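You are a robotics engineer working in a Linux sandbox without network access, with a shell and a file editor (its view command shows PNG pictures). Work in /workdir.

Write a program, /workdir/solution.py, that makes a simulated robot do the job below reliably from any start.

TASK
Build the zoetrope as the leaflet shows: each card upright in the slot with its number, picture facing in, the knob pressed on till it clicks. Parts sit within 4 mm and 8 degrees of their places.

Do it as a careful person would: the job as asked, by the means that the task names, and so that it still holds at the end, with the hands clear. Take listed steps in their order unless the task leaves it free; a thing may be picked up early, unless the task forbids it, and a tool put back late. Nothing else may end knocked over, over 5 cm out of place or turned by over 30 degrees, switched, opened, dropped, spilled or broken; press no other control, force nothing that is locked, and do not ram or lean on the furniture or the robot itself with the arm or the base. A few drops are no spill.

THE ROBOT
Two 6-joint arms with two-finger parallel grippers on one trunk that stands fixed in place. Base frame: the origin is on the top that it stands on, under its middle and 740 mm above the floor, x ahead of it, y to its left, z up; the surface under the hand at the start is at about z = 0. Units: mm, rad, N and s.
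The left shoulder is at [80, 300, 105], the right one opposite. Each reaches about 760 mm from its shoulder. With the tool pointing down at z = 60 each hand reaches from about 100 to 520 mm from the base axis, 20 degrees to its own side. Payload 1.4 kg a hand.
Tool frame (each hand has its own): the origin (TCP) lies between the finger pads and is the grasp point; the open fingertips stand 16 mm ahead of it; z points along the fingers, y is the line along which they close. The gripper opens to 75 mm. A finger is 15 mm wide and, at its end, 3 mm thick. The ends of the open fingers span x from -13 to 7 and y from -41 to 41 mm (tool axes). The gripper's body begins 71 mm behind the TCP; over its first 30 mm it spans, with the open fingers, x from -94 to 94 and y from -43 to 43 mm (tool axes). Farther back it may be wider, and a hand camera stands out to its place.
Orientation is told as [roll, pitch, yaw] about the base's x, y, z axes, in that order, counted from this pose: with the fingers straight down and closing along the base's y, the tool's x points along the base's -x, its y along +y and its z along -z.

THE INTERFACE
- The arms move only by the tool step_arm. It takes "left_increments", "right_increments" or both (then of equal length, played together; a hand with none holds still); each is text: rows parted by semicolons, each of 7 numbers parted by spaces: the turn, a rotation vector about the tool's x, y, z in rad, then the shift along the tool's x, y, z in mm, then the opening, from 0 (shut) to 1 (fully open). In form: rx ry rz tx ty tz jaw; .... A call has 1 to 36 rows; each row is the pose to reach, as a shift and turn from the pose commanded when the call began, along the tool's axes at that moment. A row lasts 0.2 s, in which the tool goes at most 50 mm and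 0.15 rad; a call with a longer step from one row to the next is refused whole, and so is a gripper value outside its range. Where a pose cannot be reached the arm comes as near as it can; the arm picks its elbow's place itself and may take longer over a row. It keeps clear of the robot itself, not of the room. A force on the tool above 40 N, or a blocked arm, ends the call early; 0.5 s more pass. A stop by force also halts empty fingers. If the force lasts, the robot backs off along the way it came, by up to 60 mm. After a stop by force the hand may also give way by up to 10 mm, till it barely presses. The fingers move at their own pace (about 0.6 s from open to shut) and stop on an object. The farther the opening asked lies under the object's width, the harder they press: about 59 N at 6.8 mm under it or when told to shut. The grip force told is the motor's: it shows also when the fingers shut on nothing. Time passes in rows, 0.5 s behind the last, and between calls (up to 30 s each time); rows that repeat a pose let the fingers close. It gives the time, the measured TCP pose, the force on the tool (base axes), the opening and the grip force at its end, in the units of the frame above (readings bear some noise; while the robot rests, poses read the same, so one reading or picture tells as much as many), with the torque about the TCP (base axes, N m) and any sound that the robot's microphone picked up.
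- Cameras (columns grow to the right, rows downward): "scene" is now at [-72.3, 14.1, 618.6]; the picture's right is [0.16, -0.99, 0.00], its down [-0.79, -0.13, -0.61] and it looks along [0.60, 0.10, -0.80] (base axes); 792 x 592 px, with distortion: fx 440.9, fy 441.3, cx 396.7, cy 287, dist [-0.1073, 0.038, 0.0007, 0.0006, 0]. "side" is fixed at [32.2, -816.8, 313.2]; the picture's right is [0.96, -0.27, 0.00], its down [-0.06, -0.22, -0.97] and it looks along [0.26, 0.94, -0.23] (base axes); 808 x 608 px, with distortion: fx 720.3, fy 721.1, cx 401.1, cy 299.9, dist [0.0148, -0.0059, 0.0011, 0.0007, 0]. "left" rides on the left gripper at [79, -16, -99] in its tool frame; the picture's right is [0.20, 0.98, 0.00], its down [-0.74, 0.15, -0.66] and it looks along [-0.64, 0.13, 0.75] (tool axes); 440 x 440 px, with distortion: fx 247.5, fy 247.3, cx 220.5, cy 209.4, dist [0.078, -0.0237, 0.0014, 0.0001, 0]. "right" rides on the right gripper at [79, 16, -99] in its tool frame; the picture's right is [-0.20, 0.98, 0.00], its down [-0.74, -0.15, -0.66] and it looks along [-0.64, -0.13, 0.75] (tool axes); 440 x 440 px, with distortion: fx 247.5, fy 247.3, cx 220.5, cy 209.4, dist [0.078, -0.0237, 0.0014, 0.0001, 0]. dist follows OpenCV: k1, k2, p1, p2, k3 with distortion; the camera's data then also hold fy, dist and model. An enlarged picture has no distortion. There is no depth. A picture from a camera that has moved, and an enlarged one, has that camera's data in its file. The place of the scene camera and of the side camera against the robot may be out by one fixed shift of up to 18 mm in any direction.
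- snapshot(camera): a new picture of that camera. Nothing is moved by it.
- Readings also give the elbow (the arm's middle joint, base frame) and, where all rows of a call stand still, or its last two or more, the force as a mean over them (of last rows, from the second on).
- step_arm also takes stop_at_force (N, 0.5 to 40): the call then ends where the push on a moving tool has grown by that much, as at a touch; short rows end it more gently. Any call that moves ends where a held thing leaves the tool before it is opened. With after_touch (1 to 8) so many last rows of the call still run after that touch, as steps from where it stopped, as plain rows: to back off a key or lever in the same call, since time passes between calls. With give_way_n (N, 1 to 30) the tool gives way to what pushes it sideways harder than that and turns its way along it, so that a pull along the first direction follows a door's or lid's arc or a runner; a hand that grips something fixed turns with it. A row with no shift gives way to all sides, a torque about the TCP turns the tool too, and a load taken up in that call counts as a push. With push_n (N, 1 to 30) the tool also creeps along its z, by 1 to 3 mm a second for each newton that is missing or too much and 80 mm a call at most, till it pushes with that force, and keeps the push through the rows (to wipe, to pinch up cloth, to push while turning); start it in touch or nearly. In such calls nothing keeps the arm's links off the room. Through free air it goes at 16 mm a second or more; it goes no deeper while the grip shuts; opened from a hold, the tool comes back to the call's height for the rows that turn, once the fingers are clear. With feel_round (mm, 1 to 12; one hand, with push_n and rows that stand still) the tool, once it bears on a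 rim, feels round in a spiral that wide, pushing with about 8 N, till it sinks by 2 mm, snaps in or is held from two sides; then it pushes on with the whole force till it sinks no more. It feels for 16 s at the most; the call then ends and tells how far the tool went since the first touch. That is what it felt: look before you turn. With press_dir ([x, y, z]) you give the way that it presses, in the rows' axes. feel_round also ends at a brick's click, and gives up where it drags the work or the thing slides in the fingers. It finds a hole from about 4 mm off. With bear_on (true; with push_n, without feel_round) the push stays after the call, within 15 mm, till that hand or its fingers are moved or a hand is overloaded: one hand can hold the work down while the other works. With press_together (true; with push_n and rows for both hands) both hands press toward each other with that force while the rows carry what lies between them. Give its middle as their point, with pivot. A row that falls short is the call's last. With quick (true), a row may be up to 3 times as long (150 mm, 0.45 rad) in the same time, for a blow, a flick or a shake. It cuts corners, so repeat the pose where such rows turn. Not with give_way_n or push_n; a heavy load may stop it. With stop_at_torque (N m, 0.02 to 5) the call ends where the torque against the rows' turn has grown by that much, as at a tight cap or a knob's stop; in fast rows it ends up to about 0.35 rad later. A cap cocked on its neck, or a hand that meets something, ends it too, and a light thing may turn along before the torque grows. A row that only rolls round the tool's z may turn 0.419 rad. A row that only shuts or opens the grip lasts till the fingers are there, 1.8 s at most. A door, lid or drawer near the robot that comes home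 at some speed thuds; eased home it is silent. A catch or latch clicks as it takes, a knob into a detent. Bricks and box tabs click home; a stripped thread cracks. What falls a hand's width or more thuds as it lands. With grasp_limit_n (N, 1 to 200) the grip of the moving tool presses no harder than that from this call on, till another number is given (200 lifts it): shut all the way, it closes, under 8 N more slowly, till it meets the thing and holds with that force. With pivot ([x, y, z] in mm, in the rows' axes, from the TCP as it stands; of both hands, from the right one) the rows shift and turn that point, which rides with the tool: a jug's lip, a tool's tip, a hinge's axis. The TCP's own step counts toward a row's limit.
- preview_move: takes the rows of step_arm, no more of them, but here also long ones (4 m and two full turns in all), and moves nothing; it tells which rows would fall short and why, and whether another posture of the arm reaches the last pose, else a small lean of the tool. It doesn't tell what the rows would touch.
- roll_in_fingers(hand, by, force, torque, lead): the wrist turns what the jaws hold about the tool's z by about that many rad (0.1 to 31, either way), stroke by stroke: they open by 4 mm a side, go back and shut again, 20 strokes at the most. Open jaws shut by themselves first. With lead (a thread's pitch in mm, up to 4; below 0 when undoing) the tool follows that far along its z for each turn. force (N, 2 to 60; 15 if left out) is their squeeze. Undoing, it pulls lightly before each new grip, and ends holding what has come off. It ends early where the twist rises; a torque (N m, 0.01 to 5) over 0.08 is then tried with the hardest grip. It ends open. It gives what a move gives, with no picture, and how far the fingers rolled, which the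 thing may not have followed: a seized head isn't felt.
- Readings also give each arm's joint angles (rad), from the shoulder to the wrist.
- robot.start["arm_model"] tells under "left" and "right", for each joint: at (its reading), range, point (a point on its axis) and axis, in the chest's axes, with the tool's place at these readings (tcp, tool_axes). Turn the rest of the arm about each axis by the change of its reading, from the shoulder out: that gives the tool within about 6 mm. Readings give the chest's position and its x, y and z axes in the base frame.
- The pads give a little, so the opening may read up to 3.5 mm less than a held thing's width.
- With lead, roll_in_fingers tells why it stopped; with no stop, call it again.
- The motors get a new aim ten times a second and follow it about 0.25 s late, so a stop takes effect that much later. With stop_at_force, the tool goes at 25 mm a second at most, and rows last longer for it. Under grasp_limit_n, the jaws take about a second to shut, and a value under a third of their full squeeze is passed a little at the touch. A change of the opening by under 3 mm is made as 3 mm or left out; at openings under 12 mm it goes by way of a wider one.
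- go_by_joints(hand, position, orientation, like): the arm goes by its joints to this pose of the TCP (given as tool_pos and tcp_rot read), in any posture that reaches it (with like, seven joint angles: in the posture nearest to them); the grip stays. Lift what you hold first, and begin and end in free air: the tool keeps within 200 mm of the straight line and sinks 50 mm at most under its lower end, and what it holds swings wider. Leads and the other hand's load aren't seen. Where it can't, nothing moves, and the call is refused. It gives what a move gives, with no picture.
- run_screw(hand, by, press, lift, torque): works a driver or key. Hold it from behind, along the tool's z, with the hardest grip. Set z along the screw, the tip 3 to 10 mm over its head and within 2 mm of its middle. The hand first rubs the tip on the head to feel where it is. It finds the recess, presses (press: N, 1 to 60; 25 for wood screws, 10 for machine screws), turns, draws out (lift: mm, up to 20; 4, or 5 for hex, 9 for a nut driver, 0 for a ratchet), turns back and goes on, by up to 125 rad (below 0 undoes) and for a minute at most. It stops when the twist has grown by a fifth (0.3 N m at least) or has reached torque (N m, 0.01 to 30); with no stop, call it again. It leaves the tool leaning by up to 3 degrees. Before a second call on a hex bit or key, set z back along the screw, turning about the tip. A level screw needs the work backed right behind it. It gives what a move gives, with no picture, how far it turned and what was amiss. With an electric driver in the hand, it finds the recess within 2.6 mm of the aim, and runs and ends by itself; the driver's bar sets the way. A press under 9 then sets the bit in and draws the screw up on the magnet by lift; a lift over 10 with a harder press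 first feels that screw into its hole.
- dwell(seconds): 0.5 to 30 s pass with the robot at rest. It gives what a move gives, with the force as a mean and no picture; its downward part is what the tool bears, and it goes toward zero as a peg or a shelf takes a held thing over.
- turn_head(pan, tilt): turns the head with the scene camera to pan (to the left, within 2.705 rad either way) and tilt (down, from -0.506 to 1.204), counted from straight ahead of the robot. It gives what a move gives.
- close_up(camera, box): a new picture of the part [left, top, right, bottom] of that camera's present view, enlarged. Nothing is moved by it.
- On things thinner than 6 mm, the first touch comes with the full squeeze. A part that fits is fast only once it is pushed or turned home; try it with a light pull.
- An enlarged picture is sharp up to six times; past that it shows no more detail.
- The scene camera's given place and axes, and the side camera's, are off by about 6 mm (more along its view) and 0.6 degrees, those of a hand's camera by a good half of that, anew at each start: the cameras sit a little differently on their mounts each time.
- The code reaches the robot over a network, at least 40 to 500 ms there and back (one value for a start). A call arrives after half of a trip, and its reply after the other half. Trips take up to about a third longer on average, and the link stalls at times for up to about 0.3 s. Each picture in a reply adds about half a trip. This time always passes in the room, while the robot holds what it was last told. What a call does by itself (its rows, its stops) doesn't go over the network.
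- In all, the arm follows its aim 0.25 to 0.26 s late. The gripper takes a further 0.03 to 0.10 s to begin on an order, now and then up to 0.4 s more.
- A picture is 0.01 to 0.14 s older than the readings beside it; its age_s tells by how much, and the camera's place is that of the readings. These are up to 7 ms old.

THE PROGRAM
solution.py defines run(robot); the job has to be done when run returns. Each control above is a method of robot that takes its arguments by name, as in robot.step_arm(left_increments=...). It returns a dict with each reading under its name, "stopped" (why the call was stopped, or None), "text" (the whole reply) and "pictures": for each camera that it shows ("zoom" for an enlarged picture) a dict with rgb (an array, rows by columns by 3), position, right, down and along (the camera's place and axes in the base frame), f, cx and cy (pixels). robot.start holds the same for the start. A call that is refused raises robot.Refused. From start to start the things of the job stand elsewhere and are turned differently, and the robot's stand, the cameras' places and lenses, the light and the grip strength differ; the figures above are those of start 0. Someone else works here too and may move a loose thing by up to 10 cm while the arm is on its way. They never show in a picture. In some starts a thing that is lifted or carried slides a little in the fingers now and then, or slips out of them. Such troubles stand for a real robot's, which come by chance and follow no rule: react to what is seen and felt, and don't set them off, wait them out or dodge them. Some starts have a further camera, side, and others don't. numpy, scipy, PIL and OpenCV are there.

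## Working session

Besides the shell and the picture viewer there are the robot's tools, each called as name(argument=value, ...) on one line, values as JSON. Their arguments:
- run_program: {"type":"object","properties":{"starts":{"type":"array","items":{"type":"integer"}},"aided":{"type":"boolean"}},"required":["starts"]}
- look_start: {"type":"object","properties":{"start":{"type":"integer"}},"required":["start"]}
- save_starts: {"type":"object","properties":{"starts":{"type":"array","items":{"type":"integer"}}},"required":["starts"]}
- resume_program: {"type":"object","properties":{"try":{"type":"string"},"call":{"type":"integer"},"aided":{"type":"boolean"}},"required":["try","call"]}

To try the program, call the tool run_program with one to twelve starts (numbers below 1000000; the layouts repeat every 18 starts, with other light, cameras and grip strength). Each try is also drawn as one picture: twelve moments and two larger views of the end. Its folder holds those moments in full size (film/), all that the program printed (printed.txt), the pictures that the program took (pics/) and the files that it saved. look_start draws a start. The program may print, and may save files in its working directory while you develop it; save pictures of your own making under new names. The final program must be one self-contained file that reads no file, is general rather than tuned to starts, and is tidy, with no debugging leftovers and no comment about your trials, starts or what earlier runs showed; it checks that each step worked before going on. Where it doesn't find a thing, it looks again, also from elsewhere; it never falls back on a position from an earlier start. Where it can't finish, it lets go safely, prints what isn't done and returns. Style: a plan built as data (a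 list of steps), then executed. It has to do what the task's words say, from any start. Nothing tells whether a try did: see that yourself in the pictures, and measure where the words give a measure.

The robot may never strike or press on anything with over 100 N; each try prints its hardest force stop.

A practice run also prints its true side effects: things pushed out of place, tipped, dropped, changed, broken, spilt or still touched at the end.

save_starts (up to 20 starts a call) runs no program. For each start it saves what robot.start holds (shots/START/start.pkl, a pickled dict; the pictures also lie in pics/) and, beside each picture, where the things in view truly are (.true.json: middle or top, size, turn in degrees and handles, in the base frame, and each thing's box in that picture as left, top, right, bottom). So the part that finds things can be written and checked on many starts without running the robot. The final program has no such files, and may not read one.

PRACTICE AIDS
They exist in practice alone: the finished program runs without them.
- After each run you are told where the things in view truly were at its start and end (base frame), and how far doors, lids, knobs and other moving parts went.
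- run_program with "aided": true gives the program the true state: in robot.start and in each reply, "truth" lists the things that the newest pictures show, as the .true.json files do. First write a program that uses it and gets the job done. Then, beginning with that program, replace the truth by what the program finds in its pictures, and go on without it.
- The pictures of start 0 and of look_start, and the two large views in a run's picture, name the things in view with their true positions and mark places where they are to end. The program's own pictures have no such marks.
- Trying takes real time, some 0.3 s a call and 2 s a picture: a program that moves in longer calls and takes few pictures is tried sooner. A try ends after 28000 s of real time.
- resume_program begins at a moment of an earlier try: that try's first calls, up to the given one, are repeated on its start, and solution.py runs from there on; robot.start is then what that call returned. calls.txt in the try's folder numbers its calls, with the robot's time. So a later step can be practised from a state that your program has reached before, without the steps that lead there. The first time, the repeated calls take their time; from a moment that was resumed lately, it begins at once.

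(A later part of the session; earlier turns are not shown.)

```bash
cd /workdir && wc -l src/* && cat src/a_kin.py src/b_view.py src/c_fit.py
```

```text
   147 src/a_kin.py
   243 src/b_view.py
   107 src/c_fit.py
   249 src/d_kit.py
   113 src/e_belief.py
   251 src/f_rig.py
   139 src/g_eyes.py
   309 src/g_find.py
   263 src/h_plan.py
   589 src/i_job.py
  2410 total
import math
from contextlib import suppress
from dataclasses import dataclass, replace
from functools import cached_property, lru_cache
from itertools import chain, product

import numpy as np
import cv2
from scipy.spatial import ConvexHull, cKDTree
from scipy.spatial.transform import Rotation

EX, EY, EZ = np.eye(3)
DOWN = np.diag([-1.0, 1.0, -1.0])


# ---------------------------------------------------------------- geometry

def rot(v):
    return cv2.Rodrigues(np.asarray(v, float))[0]


def rotvec(R):
    return Rotation.from_matrix(R).as_rotvec()


def frame(R=None, p=(0, 0, 0)):
    T = np.eye(4)
    if R is not None:
        T[:3, :3] = R
    T[:3, 3] = p
    return T


def inv(T):
    return frame(T[:3, :3].T, -T[:3, :3].T @ T[:3, 3])


def apply(T, X):
    return np.asarray(X, float) @ T[:3, :3].T + T[:3, 3]


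def norm(v):
    return float(np.linalg.norm(v))


def unit(v):
    return np.asarray(v, float) / max(norm(v), 1e-12)


def wrap(a, period=2 * math.pi):
    return (a + period / 2) % period - period / 2


def pointing(a, b):
    """A frame at a whose z points to b."""
    z = unit(np.subtract(b, a))
    x = unit(np.cross(EY if abs(z[1]) < 0.9 else EX, z))
    return frame(np.array([x, np.cross(z, x), z]).T, a)


def spun(angle):
    return frame(rot(EZ * angle))


def raised(T, height):
    return frame(None, EZ * height) @ T


def blend(A, B, share):
    step = inv(A) @ B
    return A @ frame(rot(rotvec(step[:3, :3]) * share), step[:3, 3] * share)


def bearing(v):
    return math.atan2(v[1], v[0])


def tilt(T):
    return math.acos(max(-1.0, min(1.0, T[2, 2])))


def tool_axes(heading, lean):
    """Fingers down, closing across the heading, then leaned to point along it."""
    return rot(EZ * heading) @ rot(-EY * lean) @ DOWN


# ---------------------------------------------------------------- arm kinematics

FOOT = {"left": np.array([60.0, 300.0, 105.0]), "right": np.array([60.0, -300.0, 105.0])}
SHOULDER, UPPER, FORE, FORE_BEND, WRIST = 20.0, 264.0, math.hypot(245, 60), math.atan2(60, 245), 74.0
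WRIST_TO_TCP = np.array([44.0, 0.0, 166.25])
Q_LOW = np.array([-2.58, -1.535, 0.035, -1.535, -1.535, -2.059])
Q_HIGH = np.array([2.58, 2.059, 3.054, 1.535, 1.535, 2.059])
STIFFNESS = np.array([80, 80, 80, 10, 10, 10]) * 1000.0     # N mm a radian
LATENESS = np.array([0, 0, 0, 0.47, 0.47, 0.47])            # rows by which the wrist trails the rest


def joints_of(side, reading):
    s = 1 if side == "left" else -1
    q = reading[side + "_joint angles"]
    return np.array([-s * q[0], q[1], q[3], q[4], s * (q[5] - math.pi / 2), s * q[6]])


def links(side, q):
    """Shoulder, elbow, the two wrist points, and the tool's frame."""
    turn = rot(EZ * q[0])
    fore = q[1] + q[2] - FORE_BEND
    shoulder = FOOT[side] + turn[:, 0] * SHOULDER
    elbow = shoulder + turn @ [UPPER * math.sin(q[1]), 0, UPPER * math.cos(q[1])]
    wrist = elbow + turn @ [FORE * math.sin(fore), 0, FORE * math.cos(fore)]
    pitched = turn @ rot(EY * (q[1] + q[2] + q[3] - math.pi))
    cross = wrist - pitched[:, 2] * WRIST
    R = pitched @ rot(EX * q[4]) @ rot(EZ * q[5]) @ DOWN
    return shoulder, elbow, wrist, cross, frame(R, cross + R @ WRIST_TO_TCP)


def forward(side, q):
    return links(side, q)[4]


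def inverse(side, T):
    """Joint angles for a tool frame (limits not checked), or None beyond the arm's length."""
    R = T[:3, :3]
    w = T[:3, 3] - R @ WRIST_TO_TCP - FOOT[side]
    turn = math.atan2(w[1], w[0])
    M = rot(-EZ * turn) @ R @ DOWN
    pitch, swing, roll = math.atan2(M[0, 2], M[2, 2]), -math.asin(max(-1, min(1, M[1, 2]))), math.atan2(M[1, 0], M[1, 1])
    r = math.hypot(w[0], w[1]) - SHOULDER + WRIST * math.sin(pitch)
    z = w[2] + WRIST * math.cos(pitch)
    c = (r * r + z * z - UPPER ** 2 - FORE ** 2) / (2 * UPPER * FORE)
    if abs(c) >= 1:
        return None
    bend = math.acos(c)
    q1 = math.atan2(r, z) - math.atan2(FORE * math.sin(bend), UPPER + FORE * c)
    q2 = bend + FORE_BEND
    return np.array([turn, q1, q2, wrap(pitch + math.pi - q1 - q2), swing, roll])


def give(side, q, point, force):
    """How far beyond q the joints have to aim for a point of the tool to push with a force."""
    here = apply(forward(side, q), point)
    return np.array([(apply(forward(side, q + 1e-4 * axis), point) - here) @ force for axis in np.eye(6)]) / 1e-4 / STIFFNESS


def pose_of(side, reading):
    R = Rotation.from_euler("xyz", reading[side + "_tcp_rot"]).as_matrix() @ DOWN
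    return frame(R, reading[side + "_tool_pos"])


# ---------------------------------------------------------------- pictures

# An edge's cue is the mix of red, green and blue that is higher inside the edge than outside it.
NONE, ANY, DARK, SLATE, RED, GOLD, WHITE, BUFF = range(8)
CUES = {DARK: (-0.4, -0.4, -0.2), SLATE: (-1.5, 0.6, 0.0), RED: (0.8, -1.2, 0.0), GOLD: (0.6, 0.0, -1.1),
        WHITE: (-0.5, 0.0, 1.3), BUFF: (0.75, 0.75, -1.5)}


class View:
    """A picture as a pinhole camera would take it."""

    def __init__(self, picture, camera):
        self.camera = camera
        self.f = np.array([picture["f"], picture.get("fy", picture["f"])], float)
        self.c = np.array([picture["cx"], picture["cy"]], float)
        self.rgb = np.ascontiguousarray(picture["rgb"], np.uint8)
        if picture.get("dist") is not None:
            self.rgb = cv2.undistort(self.rgb, lens_of(picture)[0], lens_of(picture)[1])
        self.size = np.array(self.rgb.shape[1::-1])
        self.blurs = {}
        grain = self.blurred(0.8)[::3, ::3] - self.blurred(1.6)[::3, ::3]
        self.grain = 1.5 * float(np.median(np.abs(grain)))

    def blurred(self, sigma):
        if sigma not in self.blurs:
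            self.blurs[sigma] = cv2.GaussianBlur(self.rgb.astype(np.float32), (0, 0), sigma)
        return self.blurs[sigma]

    def pixels(self, Y):
        return Y[..., :2] / np.maximum(Y[..., 2:], 1.0) * self.f + self.c

    def shows(self, uv, border=3):
        return ((uv >= border) & (uv <= self.size - 1 - border)).all(-1)


def lens_of(picture):
    K = np.array([[picture["f"], 0, picture["cx"]], [0, picture.get("fy", picture["f"]), picture["cy"]], [0, 0, 1.0]])
    return K, np.array(picture["dist"], float) if picture.get("dist") is not None else np.zeros(5)


def camera_frame(picture):
    axes = np.array([picture["right"], picture["down"], picture["along"]], float).T
    return frame(Rotation.from_matrix(axes).as_matrix(), picture["position"])


def sample(image, uv):
    uv = np.asarray(uv, np.float32)
    grid = uv.reshape(-1, uv.shape[-2], 2)
    out = cv2.remap(image, grid, None, cv2.INTER_LINEAR, borderMode=cv2.BORDER_REPLICATE)
    return out.reshape(uv.shape[:-1] + image.shape[2:])


def dots(a, b):
    return (a * b).sum(-1)


# ---------------------------------------------------------------- shapes

class Solid:
    """A convex lump, for what hides what and for clearances."""

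    def __init__(self, corners):
        self.corners = np.asarray(corners, float)
        self.planes = np.unique(ConvexHull(self.corners).equations.round(5), axis=0)
        self.middle = (self.corners.min(0) + self.corners.max(0)) / 2
        self.radius = np.linalg.norm(self.corners - self.middle, axis=1).max()

    def distance(self, X):
        return (X @ self.planes[:, :3].T + self.planes[:, 3]).max(-1)

    def hides(self, X, eye, grow):
        way = eye - X
        t = np.clip(dots(self.middle - X, way) / dots(way, way), 0, 1)
        near = np.linalg.norm(X + t[:, None] * way - self.middle, axis=1) < self.radius + max(grow, 0)
        if near.any():
            out = X[near] @ self.planes[:, :3].T + self.planes[:, 3] - grow
            rate = way[near] @ self.planes[:, :3].T + 1e-9
            t = -out / rate
            near[near] = np.where(rate < 0, t, 0).max(1).clip(0) < np.where(rate > 0, t, 1).min(1).clip(None, 1)
        return near


def block(xs, ys, zs):
    return np.array([(x, y, z) for x in xs for y in ys for z in zs], float)


def circle(r, z, n=16, phase=0.0):
    a = phase + np.arange(n) * 2 * math.pi / n
    return np.stack([r * np.cos(a), r * np.sin(a), np.full(n, float(z))], 1)


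def rod(a, b, r, rings=2):
    return apply(pointing(a, b), np.vstack([circle(r, z, 8) for z in np.linspace(0, math.dist(a, b), rings)]))


class Shape:
    """Points on a part's edges. Each has two faces, and cues for when the first, the second or both show."""

    def __init__(self, pitch):
        self.pitch, self.rows, self.flanks, self.solids = pitch, np.zeros((0, 15)), [], []
        self.pattern = None

    @cached_property
    def cloud(self):
        """Points that stand for the part in clearances and in framing pictures."""
        points = np.vstack([solid.corners for solid in self.solids] + [self.rows[:, :3]])
        return points[np.unique(np.floor(points / 4), axis=0, return_index=True)[1]]

    @cached_property
    def middle(self):
        return (self.cloud.min(0) + self.cloud.max(0)) / 2

    @cached_property
    def radius(self):
        return float(np.linalg.norm(self.cloud - self.middle, axis=1).max())

    def add(self, *columns):
        n = len(columns[0])
        self.rows = np.vstack([self.rows, np.hstack([np.broadcast_to(c, (n, 3)) for c in columns])])

    def spread(self, length):
        n = max(1, round(length / self.pitch))
        return ((np.arange(n) + 0.5) / n)[:, None]

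    def line(self, a, b, face1, face2, cues, R=np.eye(3)):
        a, b = R @ a, R @ b
        self.add(a + (b - a) * self.spread(norm(b - a)), unit(b - a), R @ unit(face1), R @ unit(face2), cues)

    def painted(self, a, b, face, cue):
        """A border between colours on a flat face; the cue's inside lies left of the way from a to b."""
        out = 0.01 * unit(np.cross(np.subtract(b, a), face))
        self.line(a, b, face - out, face + out, (NONE, NONE, cue))

    def printed(self, loop, face, cue):
        for a, b in zip(loop, np.roll(loop, -1, 0)):
            if math.dist(a, b) > 1.5:
                self.painted(a, b, face, cue)

    def rim(self, r, z, face1, face2, cues):
        """A circular edge; its faces are given as (outward, upward)."""
        out = circle(1, 0, max(12, round(2 * math.pi * r / self.pitch)))
        faces = [out * unit(f)[0] + EZ * unit(f)[1] for f in (face1, face2)]
        self.add(out * r + EZ * z, np.cross(EZ, out), *faces, cues)

    def turned(self, profile, cue, creases=(), skip=()):
        """A convex body of revolution from (radius, height) pairs, bottom to top."""
        faces = [(0, -1)] + [(b[1] - a[1], a[0] - b[0]) for a, b in zip(profile, profile[1:])] + [(0, 1)]
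        for k, (r, z) in enumerate(profile):
            if k not in skip:
                self.rim(r, z, faces[k], faces[k + 1], (cue, cue, ANY if k in creases else NONE))
        self.flanks += [(*a, *b, cue) for a, b in zip(profile, profile[1:]) if math.dist(a, b) > 2]
        self.solids.append(Solid(np.vstack([circle(r, z) for r, z in profile])))

    def outline(self, eye):
        """Points, tangents, outward directions and cues of the edges that face an eye."""
        P, D, A, B, C = np.split(self.rows, 5, axis=1)
        sight = (eye - P) / np.linalg.norm(eye - P, axis=1, keepdims=True)
        grazing = 0.2 * (dots(A, B) > 0.99)
        a, b = dots(A, sight) > grazing, dots(B, sight) > grazing
        parts = [(P, D, np.where((a & b)[:, None], B - A, A + B), np.select([a & b, a, b], [C[:, 2], C[:, 0], C[:, 1]]))]
        for r0, z0, r1, z1, cue in self.flanks:
            c = (r0 + (r1 - r0) * (eye[2] - z0) / (z1 - z0)) / max(math.hypot(*eye[:2]), 1e-6)
            for s in (-1, 1) if abs(c) < 1 else ():
                out = circle(1, 0, 1, math.atan2(eye[1], eye[0]) + s * math.acos(c))[0]
                way = out * (r1 - r0) + EZ * (z1 - z0)
                X = out * r0 + EZ * z0 + way * self.spread(norm(way))
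                parts.append((X, X * 0 + unit(way), X * 0 + out * (z1 - z0) + EZ * (r0 - r1), np.full(len(X), cue)))
        P, D, O, C = (np.concatenate(column) for column in zip(*parts))
        keep = C != NONE
        for solid in self.solids:
            keep &= ~solid.hides(P, eye, -0.3)
        return P[keep], D[keep], O[keep], C[keep].astype(int)


# ---------------------------------------------------------------- matching edges

def image_edges(view, M, P, D, O):
    """Edge points of a part at M in the camera's frame: their places there, pixels and outward normals."""
    Y = apply(M, P)
    uv = view.pixels(Y)
    along = view.pixels(Y + 0.1 * D @ M[:3, :3].T) - uv
    n = along[:, ::-1] * (1, -1) / (np.linalg.norm(along, axis=1, keepdims=True) + 1e-9)
    return Y, uv, n * np.where(dots(n, view.pixels(Y + 0.1 * O @ M[:3, :3].T) - uv) < 0, -1, 1)[:, None]


def cue_steps(fall, cues):
    """How strongly colour differences (inside less outside) show each edge's cue."""
    out = np.linalg.norm(fall, axis=-1) * 0.6
    for cue in set(cues.tolist()) - {ANY}:
        out[cues == cue] = fall[cues == cue] @ np.array(CUES[cue], np.float32)
    return out


def find_edges(view, uv, n, cues, doubt):
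    """Offset along each normal to the likeliest edge within a few `doubt` pixels, and its clearness (0..1)."""
    reach = int(2.5 * doubt + 3)
    s = np.arange(-reach - 1, reach + 2, dtype=float)
    line = uv[:, None] + n[:, None] * s[:, None]
    side = (n[:, ::-1] * (1.5, -1.5))[:, None]
    left, mid, right = (sample(view.blurred(0.8), line + k * side) for k in (-1, 0, 1))
    colour = (left + mid + right) / 3
    fall = colour[:, :-2] - colour[:, 2:]
    step = cue_steps(fall, cues)
    square = dots(fall, fall)
    aslant = dots(left - right, left - right)[:, 1:-1]
    floor = 2.0 + 4.0 * view.grain + 0.02 * colour[:, 1:-1].mean(-1)
    clear = step.clip(0) ** 2 / (step ** 2 + floor ** 2) * square / (square + aslant + 1e-6)
    peak = np.zeros(step.shape, bool)
    peak[:, 1:-1] = (step[:, 1:-1] >= step[:, :-2]) & (step[:, 1:-1] > step[:, 2:])
    worth = peak * clear * step.clip(0) ** 0.3 * np.exp(-0.5 * (s[1:-1] / (1.5 * doubt + 0.5)) ** 2)
    i, k = np.arange(len(uv)), worth.argmax(1).clip(1, step.shape[1] - 2)
    a, b, c = step[i, k - 1], step[i, k], step[i, k + 1]
    return s[k + 1] + np.clip(0.5 * (a - c) / np.minimum(a - 2 * b + c, -1e-6), -0.5, 0.5), clear[i, k] * peak[i, k]


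def likely_shifts(view, uv, n, cues, spread, slack, count):
    """Picture shifts, within the 2 x 2 covariance `spread`, that lay an outline on edges to about `slack` pixels."""
    every = max(1, len(uv) // 160)
    uv, n, cues = uv[::every], n[::every], cues[::every]
    reach = np.minimum(3.5 * np.sqrt(np.diag(spread)), view.size * 0.7)
    cell = max(1.0, slack, reach.max() / 45)
    small = cv2.resize(view.blurred(0.8), None, fx=1 / cell, fy=1 / cell, interpolation=cv2.INTER_AREA)
    small = cv2.GaussianBlur(small, (0, 0), 0.7)
    gx, gy = cv2.Sobel(small, -1, 1, 0) / -4, cv2.Sobel(small, -1, 0, 1) / -4
    rx, ry = np.ceil(reach / cell).astype(int) + 1
    total = np.zeros((2 * ry + 1, 2 * rx + 1), np.float32)
    at = np.round((uv + 0.5) / cell - 0.5).astype(int)
    for cue in set(cues.tolist()):
        mix = np.array(CUES.get(cue, (0.3, 0.3, 0.4)), np.float32)
        g = np.stack([gx @ mix, gy @ mix], -1)
        g /= np.sqrt(dots(g, g) + (5 + 3 * view.grain) ** 2)[..., None]
        g = np.pad(g, ((2 * ry, 2 * ry), (2 * rx, 2 * rx), (0, 0)))
        for (x, y), normal in zip(at[cues == cue] + (rx, ry), n[cues == cue].astype(np.float32)):
            patch = g[max(y, 0):y + 2 * ry + 1, max(x, 0):x + 2 * rx + 1]
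            if min(x, y) >= 0 and patch.shape[:2] == total.shape:
                agree = patch @ normal
                total += (np.abs(agree) if cue == ANY else agree.clip(0)) ** 3
    shifts = np.stack(np.meshgrid(np.arange(-rx, rx + 1), np.arange(-ry, ry + 1)), -1) * cell
    total *= np.exp(-0.02 * dots(shifts @ np.linalg.inv(spread + np.eye(2)), shifts))
    peaks = (total == cv2.dilate(total, np.ones((5, 5)))) & (total >= 0.7 * total.max())
    return shifts[peaks][np.argsort(-total[peaks])[:count]], cell


def twisted(step):
    return frame(rot(step[:3]), step[3:])


def adjoint(T):
    """Carries a small motion (turn, shift) from a frame's own axes to its parent's."""
    R, A = T[:3, :3], np.zeros((6, 6))
    A[:3, :3] = A[3:, 3:] = R
    A[3:, :3] = np.cross(T[:3, 3], R.T).T
    return A


def pixel_rates(view, M, P):
    """How the pixels of a part's points move with a small motion of the part in its own frame."""
    Y = apply(M, P)
    g = np.zeros((len(P), 2, 3))
    g[:, 0, 0], g[:, 1, 1] = view.f[0] / Y[:, 2], view.f[1] / Y[:, 2]
    g[:, :, 2] = -view.f * Y[:, :2] / Y[:, 2:] ** 2
    g = g @ M[:3, :3]
    return np.concatenate([np.cross(P[:, None], g), g], -1)


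@dataclass
class Match:
    """What one picture tells of a part's pose M in the camera's frame, as a correction to the expected pose."""
    M: np.ndarray
    step: np.ndarray
    information: np.ndarray
    pull: np.ndarray
    score: float            # the share of the outline that lies on edges
    closure: float          # the same, with each side of the outline counting alike and a missing one dearly
    count: int
    surprise: float

    @property
    def merit(self):
        return self.score - 0.003 * self.surprise


def settle_outline(view, M, cov, outline, step, doubt):
    """Draws an outline onto the picture's edges from a first guess."""
    prior = np.linalg.inv(cov + 1e-10 * np.eye(6))
    doubts = [max(1.0, doubt * 0.62 ** k) for k in range(int(math.log(max(doubt, 1)) / 0.478) + 4)]
    for k, doubt in enumerate(doubts):
        now = M @ twisted(step)
        if k in (0, len(doubts) - 3):
            edges = outline(now)
        Y, uv, n = image_edges(view, now, *edges[:3])
        seen = view.shows(uv) & (Y[:, 2] > 30)
        if seen.sum() < 8:
            return None
        offset, clear = find_edges(view, uv[seen], n[seen], edges[3][seen], doubt)
        J = np.einsum("ni,nij->nj", n[seen], pixel_rates(view, now, edges[0][seen]))
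        J = np.hstack([J[:, :3] @ rot(-step[:3] / 2), J[:, 3:] @ rot(-step[:3])])
        noise = np.hypot(0.4, 0.12 * view.f[0] / Y[seen, 2])
        wanted = offset + J @ step
        for _ in range(4):
            miss = wanted - J @ step
            weight = clear / (1 + (miss / (0.8 * doubt + noise)) ** 2) ** 2
            weight = weight / noise ** 2 * min(1, 40 / seen.sum()) / doubt
            information, pull = J.T @ (J * weight[:, None]), J.T @ (weight * wanted)
            step = np.linalg.solve(information + prior, pull)
    hit = clear * (np.abs(wanted - J @ step) < 0.5 + 1.5 * noise)
    sides = np.maximum(n[seen] @ circle(1, 0, 8)[:, :2].T, 0) ** 8
    closure = np.exp(np.average(np.log(hit @ sides / (sides.sum(0) + 1e-9) + 0.1), weights=np.minimum(sides.sum(0), 3))) - 0.1
    return Match(M @ twisted(step), step, information, pull, hit.mean(), closure, len(hit), step @ prior @ step)


def match_outline(view, M, cov, outline, tries=3):
    """Finds a part expected at M, give or take `cov`; `outline` gives its visible edges for a pose."""
    P, D, O, cues = outline(M)
    if len(P) < 8:
        return None
    Y, uv, n = image_edges(view, M, P, D, O)
    near = view.shows(uv, -40) & (Y[:, 2] > 30)
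    if near.sum() < 8:
        return None
    rates = pixel_rates(view, M, P[near])
    mean = rates.mean(0)
    spread = mean @ cov @ mean.T
    gain = cov @ mean.T @ np.linalg.inv(spread + 0.25 * np.eye(2))
    J = np.einsum("ni,nij->nj", n[near], rates)
    slack = math.sqrt(max(np.mean(dots(J @ (cov - gain @ mean @ cov), J)), 0))
    shifts, cell = likely_shifts(view, uv[near], n[near], cues[near], spread, min(slack, 0.04 * np.ptp(uv[near], axis=0).max()), tries)
    found = [settle_outline(view, M, cov, outline, gain @ shift, max(1.5, cell, slack)) for shift in shifts]
    return max(filter(None, found), key=lambda m: m.merit, default=None)


def pattern_turn(view, M, pattern, visible):
    """The turn about its axis that lays a red part's pattern on the picture, and how well it fits then (0..1)."""
    X, pale = pattern
    uv = view.pixels(apply(M, X))
    seen = view.shows(uv) & visible(M, X.reshape(-1, 3)).reshape(pale.shape)
    if seen.mean() < 0.2:
        return 0.0, 0.0
    rgb = sample(view.blurred(0.8), uv) + 4
    shade = rgb[..., 1] / (rgb[..., 0] + rgb[..., 1])
    shade = (shade - shade[seen].mean()) * seen

    def slide(a, b):
        return np.fft.irfft(np.fft.rfft(a) * np.fft.rfft(b).conj()).sum(0)

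    spread = slide(seen, pale ** 2) - slide(seen, pale) ** 2 / seen.sum()
    fit = slide(shade, pale) / np.sqrt((shade ** 2).sum() * np.maximum(spread, 0.3 * spread.max()) + 1e-9)
    return wrap(2 * math.pi * fit.argmax() / len(fit)), float(fit.max())
```

```bash
cd /workdir && cat src/d_kit.py src/e_belief.py
```

```text
# ---------------------------------------------------------------- the kit (mm; each part's origin is the middle of its foot)

BOARD_HALF, BOARD_THICK = np.array([160.0, 400.0]), 10.0
SPINDLE_TIP = 140.2
SLOT_ANGLE, SLOT_RADIUS, SLOT_FLOOR, DISC_TOP, NUMBER_RADIUS = math.pi / 6, 68.1, 3.2, 13.4, 55.0
CARD_THICK, CARD_WIDTH, CARD_HEIGHT = 3.0, 32.0, 62.0
NUMBERS = range(1, 13)
CARDS = [f"card {n}" for n in NUMBERS]
STACK = ["collar", "disc", "sleeve", "ring", "washer", "knob"]

# Outlines of the digits 0 to 9, as (x, y) pairs of letters on a grid from a to z.
DIGITS = (
    "lziyfveqejfeibkaoarctevivputtwpz lvovqrqipgnelekfjkjs",
    "pzkzeverkukeeeeavavepe",
    "iyfwesjslunvpupropfgedeavavekelguovquvtxqz",
    "lzhxesislvnvpupqopkpklpkqiqgoemekfihehfcibpatcvfvjrnuquusyoz",
    "oznydjdfofoasasfwfwjtjtz osojij",
    "fzeljllmomqkqhpfnekfihehfdiblaqbudvgvktpqrmrkqkvuvuz",
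    "lzixfuepejfgiclaoarbudvgvkunrqnqjpjsmvouqtuurypz lmomqkqgofmejhjk",
    "vzezevqvjhianapkvv",
    "lzhyfverhnekegeehboasbvevksnuqvutwry llolqkqgoelejgjj mvovptpqnplpkrku",
    "ozlzhxfveseohkmjqkpgnelejgfggckanarcufvjvqtvsx mvouqsponmkojqku",
)


def numeral(n, height):
    """Closed outlines of a number around the origin, with the ink on their left."""
    text = str(n)
    return [((np.array(list(loop.encode())).reshape(-1, 2) - 109.5) / 25 + (0.77 * (k - (len(text) - 1) / 2), 0)) * height
            for k, digit in enumerate(text) for loop in DIGITS[int(digit)].split()]


def inked(loops, xy):
    """How much of each point (x, y) closed outlines cover, 0 to 1."""
    sheet = np.zeros((800, 800), np.uint8)
    cv2.fillPoly(sheet, [np.round(loop * 5 + 400).astype(np.int32) for loop in loops], 255)
    return sample(cv2.GaussianBlur(sheet, (0, 0), 2.5), xy * 5 + 400) / np.float32(255)


def slot_frame(n):
    """Where card n stands in the disc. A card's picture faces along its -x."""
    return spun(math.pi / 2 - SLOT_ANGLE * (n - 1)) @ frame(None, (SLOT_RADIUS, 0, SLOT_FLOOR))


SLOTS = {name: slot_frame(n) for name, n in zip(CARDS, NUMBERS)}


def dial():
    return [loop + slot_frame(n)[:2, 0] * NUMBER_RADIUS for n in NUMBERS for loop in numeral(n, 11 if n < 10 else 9)]


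def bored(shape, r, z, up=1):
    shape.rim(r, z, (0, up), (-1, 0), (ANY, NONE, ANY))
    return shape


def bush_shape(cue, r, height, bore, creases=(0, 3)):
    shape = Shape(1.0)
    shape.turned([(r - 0.6, 0), (r, 0.6), (r, height - 0.6), (r - 0.6, height)], cue, creases)
    return bored(bored(shape, bore, 0, -1), bore, height)


def knob_shape():
    shape = Shape(1.0)
    shape.turned([(6.95, 0), (6.95, 12.15)], DARK, skip=(1,))
    shape.turned([(11.55, 12.15), (12.5, 20.9), (8.96, 25)], ANY)
    return shape


def stand_shape():
    shape = Shape(2.5)
    shape.turned([(54.8, 0), (54.8, 6.6), (53.85, 8), (10.9, 16.2)], DARK, skip=(3,))
    shape.turned([(11.3, 16.2), (11.3, 22)], ANY, skip=(0, 1))
    shape.turned([(3, z) for z in np.linspace(22, 122, 11)], ANY, skip=range(11))
    shape.pitch = 1.0
    shape.turned([(3, 122), (3, 137.1), (1.1, SPINDLE_TIP)], ANY, skip=(0,))
    return shape


def band(shape, inner, outer, low, high, pieces):
    half = math.tan(math.pi / pieces)
    piece = np.array([(r, s * r * half, z) for r in (inner, outer) for s in (-1, 1) for z in (low, high)])
    shape.solids += [Solid(apply(spun(2 * math.pi * k / pieces), piece)) for k in range(pieces)]


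def ring_shape():
    shape = Shape(2.5)
    shape.rim(77.35, 0, (0, -1), (1, 0), (RED, RED, NONE))
    shape.rim(77.35, 9, (1, 0), (0, 1), (RED, RED, NONE))
    shape.rim(63.9, 9, (0, 1), (-1, 0), (RED, NONE, NONE))
    shape.turned([(12.75, 5.4), (12.75, 23.2), (11.95, 24)], RED, creases=(2,), skip=(0,))
    band(shape, 64, 76.6, 0, 9, 18)
    for k in range(3):
        turn = rot(EZ * math.radians(30 + 120 * k))
        shape.solids.append(Solid(block((12, 64), (-2.87, 2.87), (5.4, 8.75)) @ turn.T))
        for s in (-1, 1):
            shape.line((16, 2.87 * s, 8.75), (58, 2.87 * s, 8.75), EZ, EY * s, (RED, NONE, NONE), turn)
    X = np.array([circle(r, 7.5, 360) for r in range(24, 54, 3)])
    spoke = block((0, 70), (-3.2, 3.2), (0,))[[0, 1, 3, 2]]
    shape.pattern = X, 1 - inked([apply(spun(math.radians(a)), spoke)[:, :2] for a in (30, 150, 270)], X[..., :2])
    return bored(shape, 3.2, 24)


def disc_shape():
    shape = Shape(3.0)
    shape.turned([(77.4, 0), (77.4, 4)], RED)
    shape.turned([(13.95, SLOT_FLOOR), (13.95, 33), (12.95, 34)], ANY, creases=(2,), skip=(0,))
    band(shape, 46, 74, SLOT_FLOOR, DISC_TOP, 12)
    for k in range(12):
        for x, y, face in ((74, 18, EX), (46, 11, -EX), (64.85, 14, (1, 0, 0.6)), (71.5, 14, (-1, 0, 0.6))):
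            shape.line((x, -y, DISC_TOP), (x, y, DISC_TOP), EZ, face, (RED, NONE, RED), rot(EZ * k * SLOT_ANGLE))
    for loop in dial():
        shape.printed(np.insert(loop[::-1], 2, DISC_TOP + 0.2, axis=1), EZ, RED)
    X = np.array([circle(r, DISC_TOP, 360) for r in range(48, 63)])
    shape.pattern = X, inked(dial(), X[..., :2])
    return bored(shape, 3.2, 34)


def card_number(n, s):
    """The outlines of the number on a card's front (s = -1) or back (s = 1), and the height of their middle."""
    return (numeral(n, 13.4), 52.5) if s < 0 else (numeral(n, 17.2 if n < 10 else 15.2), 48.6)


def card_shape(n=None):
    shape, water = Shape(2.5), 20.8
    for s, cue in ((-1, DARK), (1, WHITE)) if n else ():
        loops, z = card_number(n, s)
        for loop in loops:
            shape.printed(np.insert(loop * (s, 1) + (0, z), 0, 1.5 * s, axis=1), EX * s, cue)
    shape.pitch = 1.5
    for s, cues in ((-1, (ANY, SLATE, WHITE)), (1, (SLATE, SLATE, NONE))):
        shape.line((1.5 * s, -16, CARD_HEIGHT), (1.5 * s, 16, CARD_HEIGHT), EX * s, EZ, cues)
        shape.line((1.5 * s, -16, 0), (1.5 * s, 16, 0), EX * s, -EZ, (ANY, ANY, NONE))
        for t in (-1, 1):
            shape.line((1.5 * s, 16 * t, water), (1.5 * s, 16 * t, CARD_HEIGHT), EX * s, EY * t, cues)
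            shape.line((1.5 * s, 16 * t, 0), (1.5 * s, 16 * t, water), EX * s, EY * t, (ANY, ANY, NONE))
        shape.painted((-1.5, 12 * s - 3.5, water), (-1.5, 12 * s + 3.5, water), -EX, DARK)
    shape.pitch = 0.6
    for t, s in product((-1, 1), repeat=2):
        z = CARD_HEIGHT * (s > 0)
        shape.line((-0.9, 16 * t, z), (0.9, 16 * t, z), EY * t, EZ * s, (SLATE, SLATE, NONE))
    shape.solids.append(Solid(block((-1.5, 1.5), (-16, 16), (0, CARD_HEIGHT))))
    return shape


def board_shape():
    """The board that the kit lies on; its origin is the middle of its top."""
    shape = Shape(4.0)
    for k in range(4):
        x, y = BOARD_HALF[::-1] if k % 2 else BOARD_HALF
        shape.line((x, -y, 0), (x, y, 0), EZ, EX, (BUFF, NONE, NONE), rot(EZ * k * math.pi / 2))
        shape.line((x, -y, -BOARD_THICK), (x, y, -BOARD_THICK), EX, -EZ, (BUFF, NONE, NONE), rot(EZ * k * math.pi / 2))
    shape.solids.append(Solid(block(*np.outer(BOARD_HALF, (-1, 1)), (-BOARD_THICK, 0))))
    return shape


def plain_shape(*lumps):
    shape = Shape(1.0)
    shape.solids = [Solid(corners) for corners in lumps]
    return shape


# Bounds on a colour, as logarithms against the table's: brightness, red over green, green over blue.
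BOARD_TONE = np.array([0.13, 0.07, 0.2])
BLACKISH = ((-9, -0.75), (-0.22, 0.24), (-0.3, 0.45))
REDDISH = ((-9, 0), (0.62, 9), (-0.3, 0.6))
GOLDEN = ((-1.5, 9), (-0.12, 0.48), (0.42, 9))
BROWNISH = ((-9, -0.5), (0.2, 0.8), (0.02, 0.65))
WHITISH = ((-0.3, 9), (-0.15, 0.15), (-0.15, 0.16))
BLUISH = ((-2.2, 0.1), (-9, -0.17), (-0.6, 0.3))


@dataclass(frozen=True)
class Part:
    shape: Shape
    colour: tuple
    patch: float            # width of its coloured patch, seen from above
    width: float            # across the grip
    grip: float             # height of the grip over the foot
    height: float
    seat: float = 0.0       # height of the foot over the stand's, once built in
    reversible: bool = False
    recess: float = 0.0     # height of the bore's mouth over the foot
    weight: float = 0.1
    period: float = 2 * math.pi


PARTS = {
    "stand": Part(stand_shape(), BLACKISH, 100, 6, 0, SPINDLE_TIP),
    "collar": Part(bush_shape(GOLD, 11.85, 12, 3.5), GOLDEN, 22, 23.8, 9, 12, seat=26, reversible=True, weight=0.3),
    "disc": Part(disc_shape(), REDDISH, 140, 28, 22, 34, seat=38, weight=1.5),
    "sleeve": Part(bush_shape(DARK, 8.92, 32.8, 3.2), BLACKISH, 22, 18, 19, 32.8, seat=72, reversible=True),
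    "ring": Part(ring_shape(), REDDISH, 150, 25.6, 19.5, 24, seat=98.5, recess=5.4, weight=0.6, period=2 * math.pi / 3),
    "washer": Part(bush_shape(ANY, 9.92, 7.8, 3.3, (1, 2)), WHITISH, 18, 20, 5.5, 7.8, seat=122.5, reversible=True),
    "knob": Part(knob_shape(), BROWNISH, 24, 25, 19.5, 25, seat=130.5),
    **{name: Part(card_shape(n), BLUISH, 22, CARD_THICK, 51, CARD_HEIGHT) for name, n in zip(CARDS, NUMBERS)},
}
BOARD, ANY_CARD = board_shape(), card_shape()
HOLDER = plain_shape(block((-6, 6), (-13, 0, 13), (0, 10)))
PEG = plain_shape(rod((0, 0, 0), (0, 0, 9), 2.5))
PEG_PLACES = ((-110, 175, 0), (-110, 110, 0), (-125, 45, 0), (100, 350, 0))
LEAFLET = plain_shape([(175 + 0.56 * z + x, y, z - 10) for x in (0, 4) for y in range(-230, 231, 20) for z in range(0, 281, 20)])
ARM_BASE = plain_shape(block((-45, 0, 45), (-100, -50, 0, 50, 100), (0, 8)), rod((0, 0, 0), (0, 0, 135), 50, 7))


# ---------------------------------------------------------------- the hands (tool frame)

SIDES = {"left": 1, "right": -1}
CAMERAS = ("scene", *SIDES)
FULL_OPENING = 75.0
PAD, FINGERTIP = np.array([-0.5, 0.0, 11.5]), block((-6.7, 5.4), [0], [17.2])
LINKS = [plain_shape(rod((0, 0, -30), (0, 0, length + 30), r, 9)) for length, r in ((UPPER, 42), (FORE, 55), (WRIST, 42))]


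def other(side):
    return "left" if side == "right" else "right"


@lru_cache(maxsize=200)
def hand_shape(width):
    shape = plain_shape(block((-105, -50, 5), (-43, 0, 43), (-95, -62)), rod((-44, 0, -95), (-44, 0, -190), 33, 3))
    levels = ((17.2, -6.7, 2.8), (-10, -30.4, 7.7), (-35, -54, 18.1), (-62, -97, 35))
    for s in (-1, 1):
        def at(x, y, z):
            return np.array([x, s * (width / 2 + y), z])
        cues = (DARK, DARK, NONE)
        shape.line(at(4.43, -0.2, 16.68), at(-5.71, -0.2, 16.68), -s * EY, EZ, cues)
        shape.line(at(-6.71, -0.2, 16.68), at(-39.2, 1.18, -20), -s * EY, (-1, 0, 1), cues)
        shape.line(at(5.43, 3.2, 15), at(5.43, 7.65, -9.8), EX, (0, s, 0.2), cues)
        shape.line(at(5.43, 7.65, -9.8), at(5.43, 18.1, -35), EX, (0, s, 0.5), cues)
        shape.line(at(5.43, -0.2, 15), at(5.43, 1.18, -20), EX, -s * EY, cues)
        for pair in zip(levels, levels[1:]):
            shape.solids.append(Solid([at(x, y, z) for z, back, thick in pair for x in (back, 5.43) for y in (0.6 - 0.04 * z, thick)]))
    return shape


@lru_cache(maxsize=200)
def hand_balls(side, width):
    """Balls (x, y, z, radius) round the fingers, the gripper and the camera."""
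    finger = np.array([(-1.5, 0, 10, 10), (1, 0, -22, 17), (-33, 6, -26, 14), (-64, 15, -59, 19), (3, 27, -59, 9)]) + (0, width / 2, 0, 0)
    half, s = np.vstack([finger, (-82, 27, -69, 22), (-14, 23, -77, 16)]), SIDES[side]
    return np.vstack([half, half * (1, -1, 1, 1), (-44, 0, -120, 35), (82, -18 * s, -115, 19), (38, -2 * s, -118, 17)])


def camera_shape(side):
    y = -17 * SIDES[side]
    return plain_shape(block((72, 104), (y - 13, y + 13), (-131, -99)), rod((87, y, -125), (-17, 0, -135), 8, 5))


# ---------------------------------------------------------------- what is known of where things are

def doubt_of(turn, shift):
    """A pose's covariance from the deviations of its turn (rad) and shift (mm), each one number or three."""
    return np.diag(np.concatenate([np.broadcast_to(turn, 3), np.broadcast_to(shift, 3)]).astype(float) ** 2)


class Belief:
    """A tree of frames with one joint covariance of their errors (a Kalman filter).

    An arm is the chain foot, joints (with unknown offsets), wrist, hand. The hand's own link stands for play, and is
    forgotten as the arm moves.
    """
    PLAY, DRIFT = doubt_of(0.004, 0.7), doubt_of(0.007, 2.5)

    def __init__(self):
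        self.parent, self.place, self.rows, self.shape = {}, {}, {}, {}
        self.joints, self.offsets = {}, {}
        self.P = np.zeros((0, 0))

    def put(self, name, parent, T, doubt=doubt_of(0, 0), shape=None):
        if name not in self.rows:
            self.rows[name] = slice(len(self.P), len(self.P) + 6)
            self.P = np.pad(self.P, (0, 6))
        self.P[self.rows[name]] = self.P[:, self.rows[name]] = 0
        self.parent[name], self.place[name] = parent, T
        self.loosen(name, doubt)
        if shape:
            self.shape[name] = shape

    def put_arm(self, side, q, mount):
        self.joints[side], self.offsets[side] = q, np.zeros(6)
        self.put(side + " foot", None, frame(None, FOOT[side]), doubt_of(0.008, 3))
        self.put(side + " joints", side + " foot", None, doubt_of(0.02, 0.03))
        self.put(side + " wrist", side + " joints", frame(), doubt_of(0.03, 6))
        self.put(side, side + " wrist", frame(), self.PLAY)
        self.put(side + " camera", side, mount, doubt_of(0.005, (2.5, 2.5, 4.5)))

    def loosen(self, name, doubt):
        self.P[self.rows[name], self.rows[name]] += doubt

    def shift(self, name, move, doubt=0):
        """Moves a frame along its own axes."""
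        rows, A = self.rows[name], adjoint(inv(move))
        self.place[name] = self.place[name] @ move
        self.P[rows] = A @ self.P[rows]
        self.P[:, rows] = self.P[:, rows] @ A.T
        self.loosen(name, doubt)

    def moved(self, side, q):
        way, self.joints[side] = norm(q - self.joints[side]), q
        kept = math.exp(-way / 0.12)
        self.P[self.rows[side]] *= kept
        self.P[:, self.rows[side]] *= kept
        self.place[side] = blend(frame(), self.place[side], kept)
        self.loosen(side, self.PLAY * (1 - kept ** 2))
        self.loosen(side + " wrist", self.DRIFT * min(way, 1.5) * min(3 * way, 1))

    def link(self, name):
        if self.place[name] is not None:
            return self.place[name]
        side = name.split()[0]
        return frame(None, -FOOT[side]) @ forward(side, self.joints[side] + self.offsets[side])

    def at(self, name):
        return frame() if name is None else self.at(self.parent[name]) @ self.link(name)

    def rates(self, name):
        """How a frame moves, in its own axes, with each error of the state."""
        if name is None:
            return np.zeros((6, len(self.P)))
        J, own = adjoint(inv(self.link(name))) @ self.rates(self.parent[name]), np.eye(6)
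        if self.place[name] is None:
            side = name.split()[0]
            q = self.joints[side] + self.offsets[side]
            steps = [inv(forward(side, q)) @ forward(side, q + 1e-5 * axis) for axis in own]
            own = np.array([[S[2, 1], S[0, 2], S[1, 0], *S[:3, 3]] for S in steps]).T / 1e-5
        J[:, self.rows[name]] += own
        return J

    def between(self, base, name):
        T = inv(self.at(base)) @ self.at(name)
        return T, self.rates(name) - adjoint(inv(T)) @ self.rates(base)

    def deviation(self, base, name):
        """How far (mm) a frame's origin may well be from where it is thought to be against another."""
        J = self.between(base, name)[1][3:]
        return math.sqrt(max(np.linalg.eigvalsh(J @ self.P @ J.T)[-1], 0))

    def attach(self, name, parent):
        self.place[name], J = self.between(parent, name)
        self.parent[name] = parent
        self.P[self.rows[name]] = J @ self.P
        self.P[:, self.rows[name]] = self.P @ J.T

    def learn(self, J, information, pull, noise):
        gain = self.P @ J.T @ np.linalg.inv(np.eye(6) + information @ (J @ self.P @ J.T + noise))
        self.P = self.P - gain @ information @ (J @ self.P)
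        self.P = (self.P + self.P.T) / 2
        change = gain @ pull
        for name, rows in self.rows.items():
            if self.place[name] is None:
                self.offsets[name.split()[0]] += change[rows]
            else:
                self.place[name] = self.place[name] @ twisted(change[rows])

    def joints_for(self, side, T):
        """The joint readings at which a hand truly is at T, or None."""
        tool = self.place[side + " wrist"] @ self.place[side]
        q = inverse(side, frame(None, FOOT[side]) @ inv(self.place[side + " foot"]) @ T @ inv(tool))
        return None if q is None else q - self.offsets[side]
```

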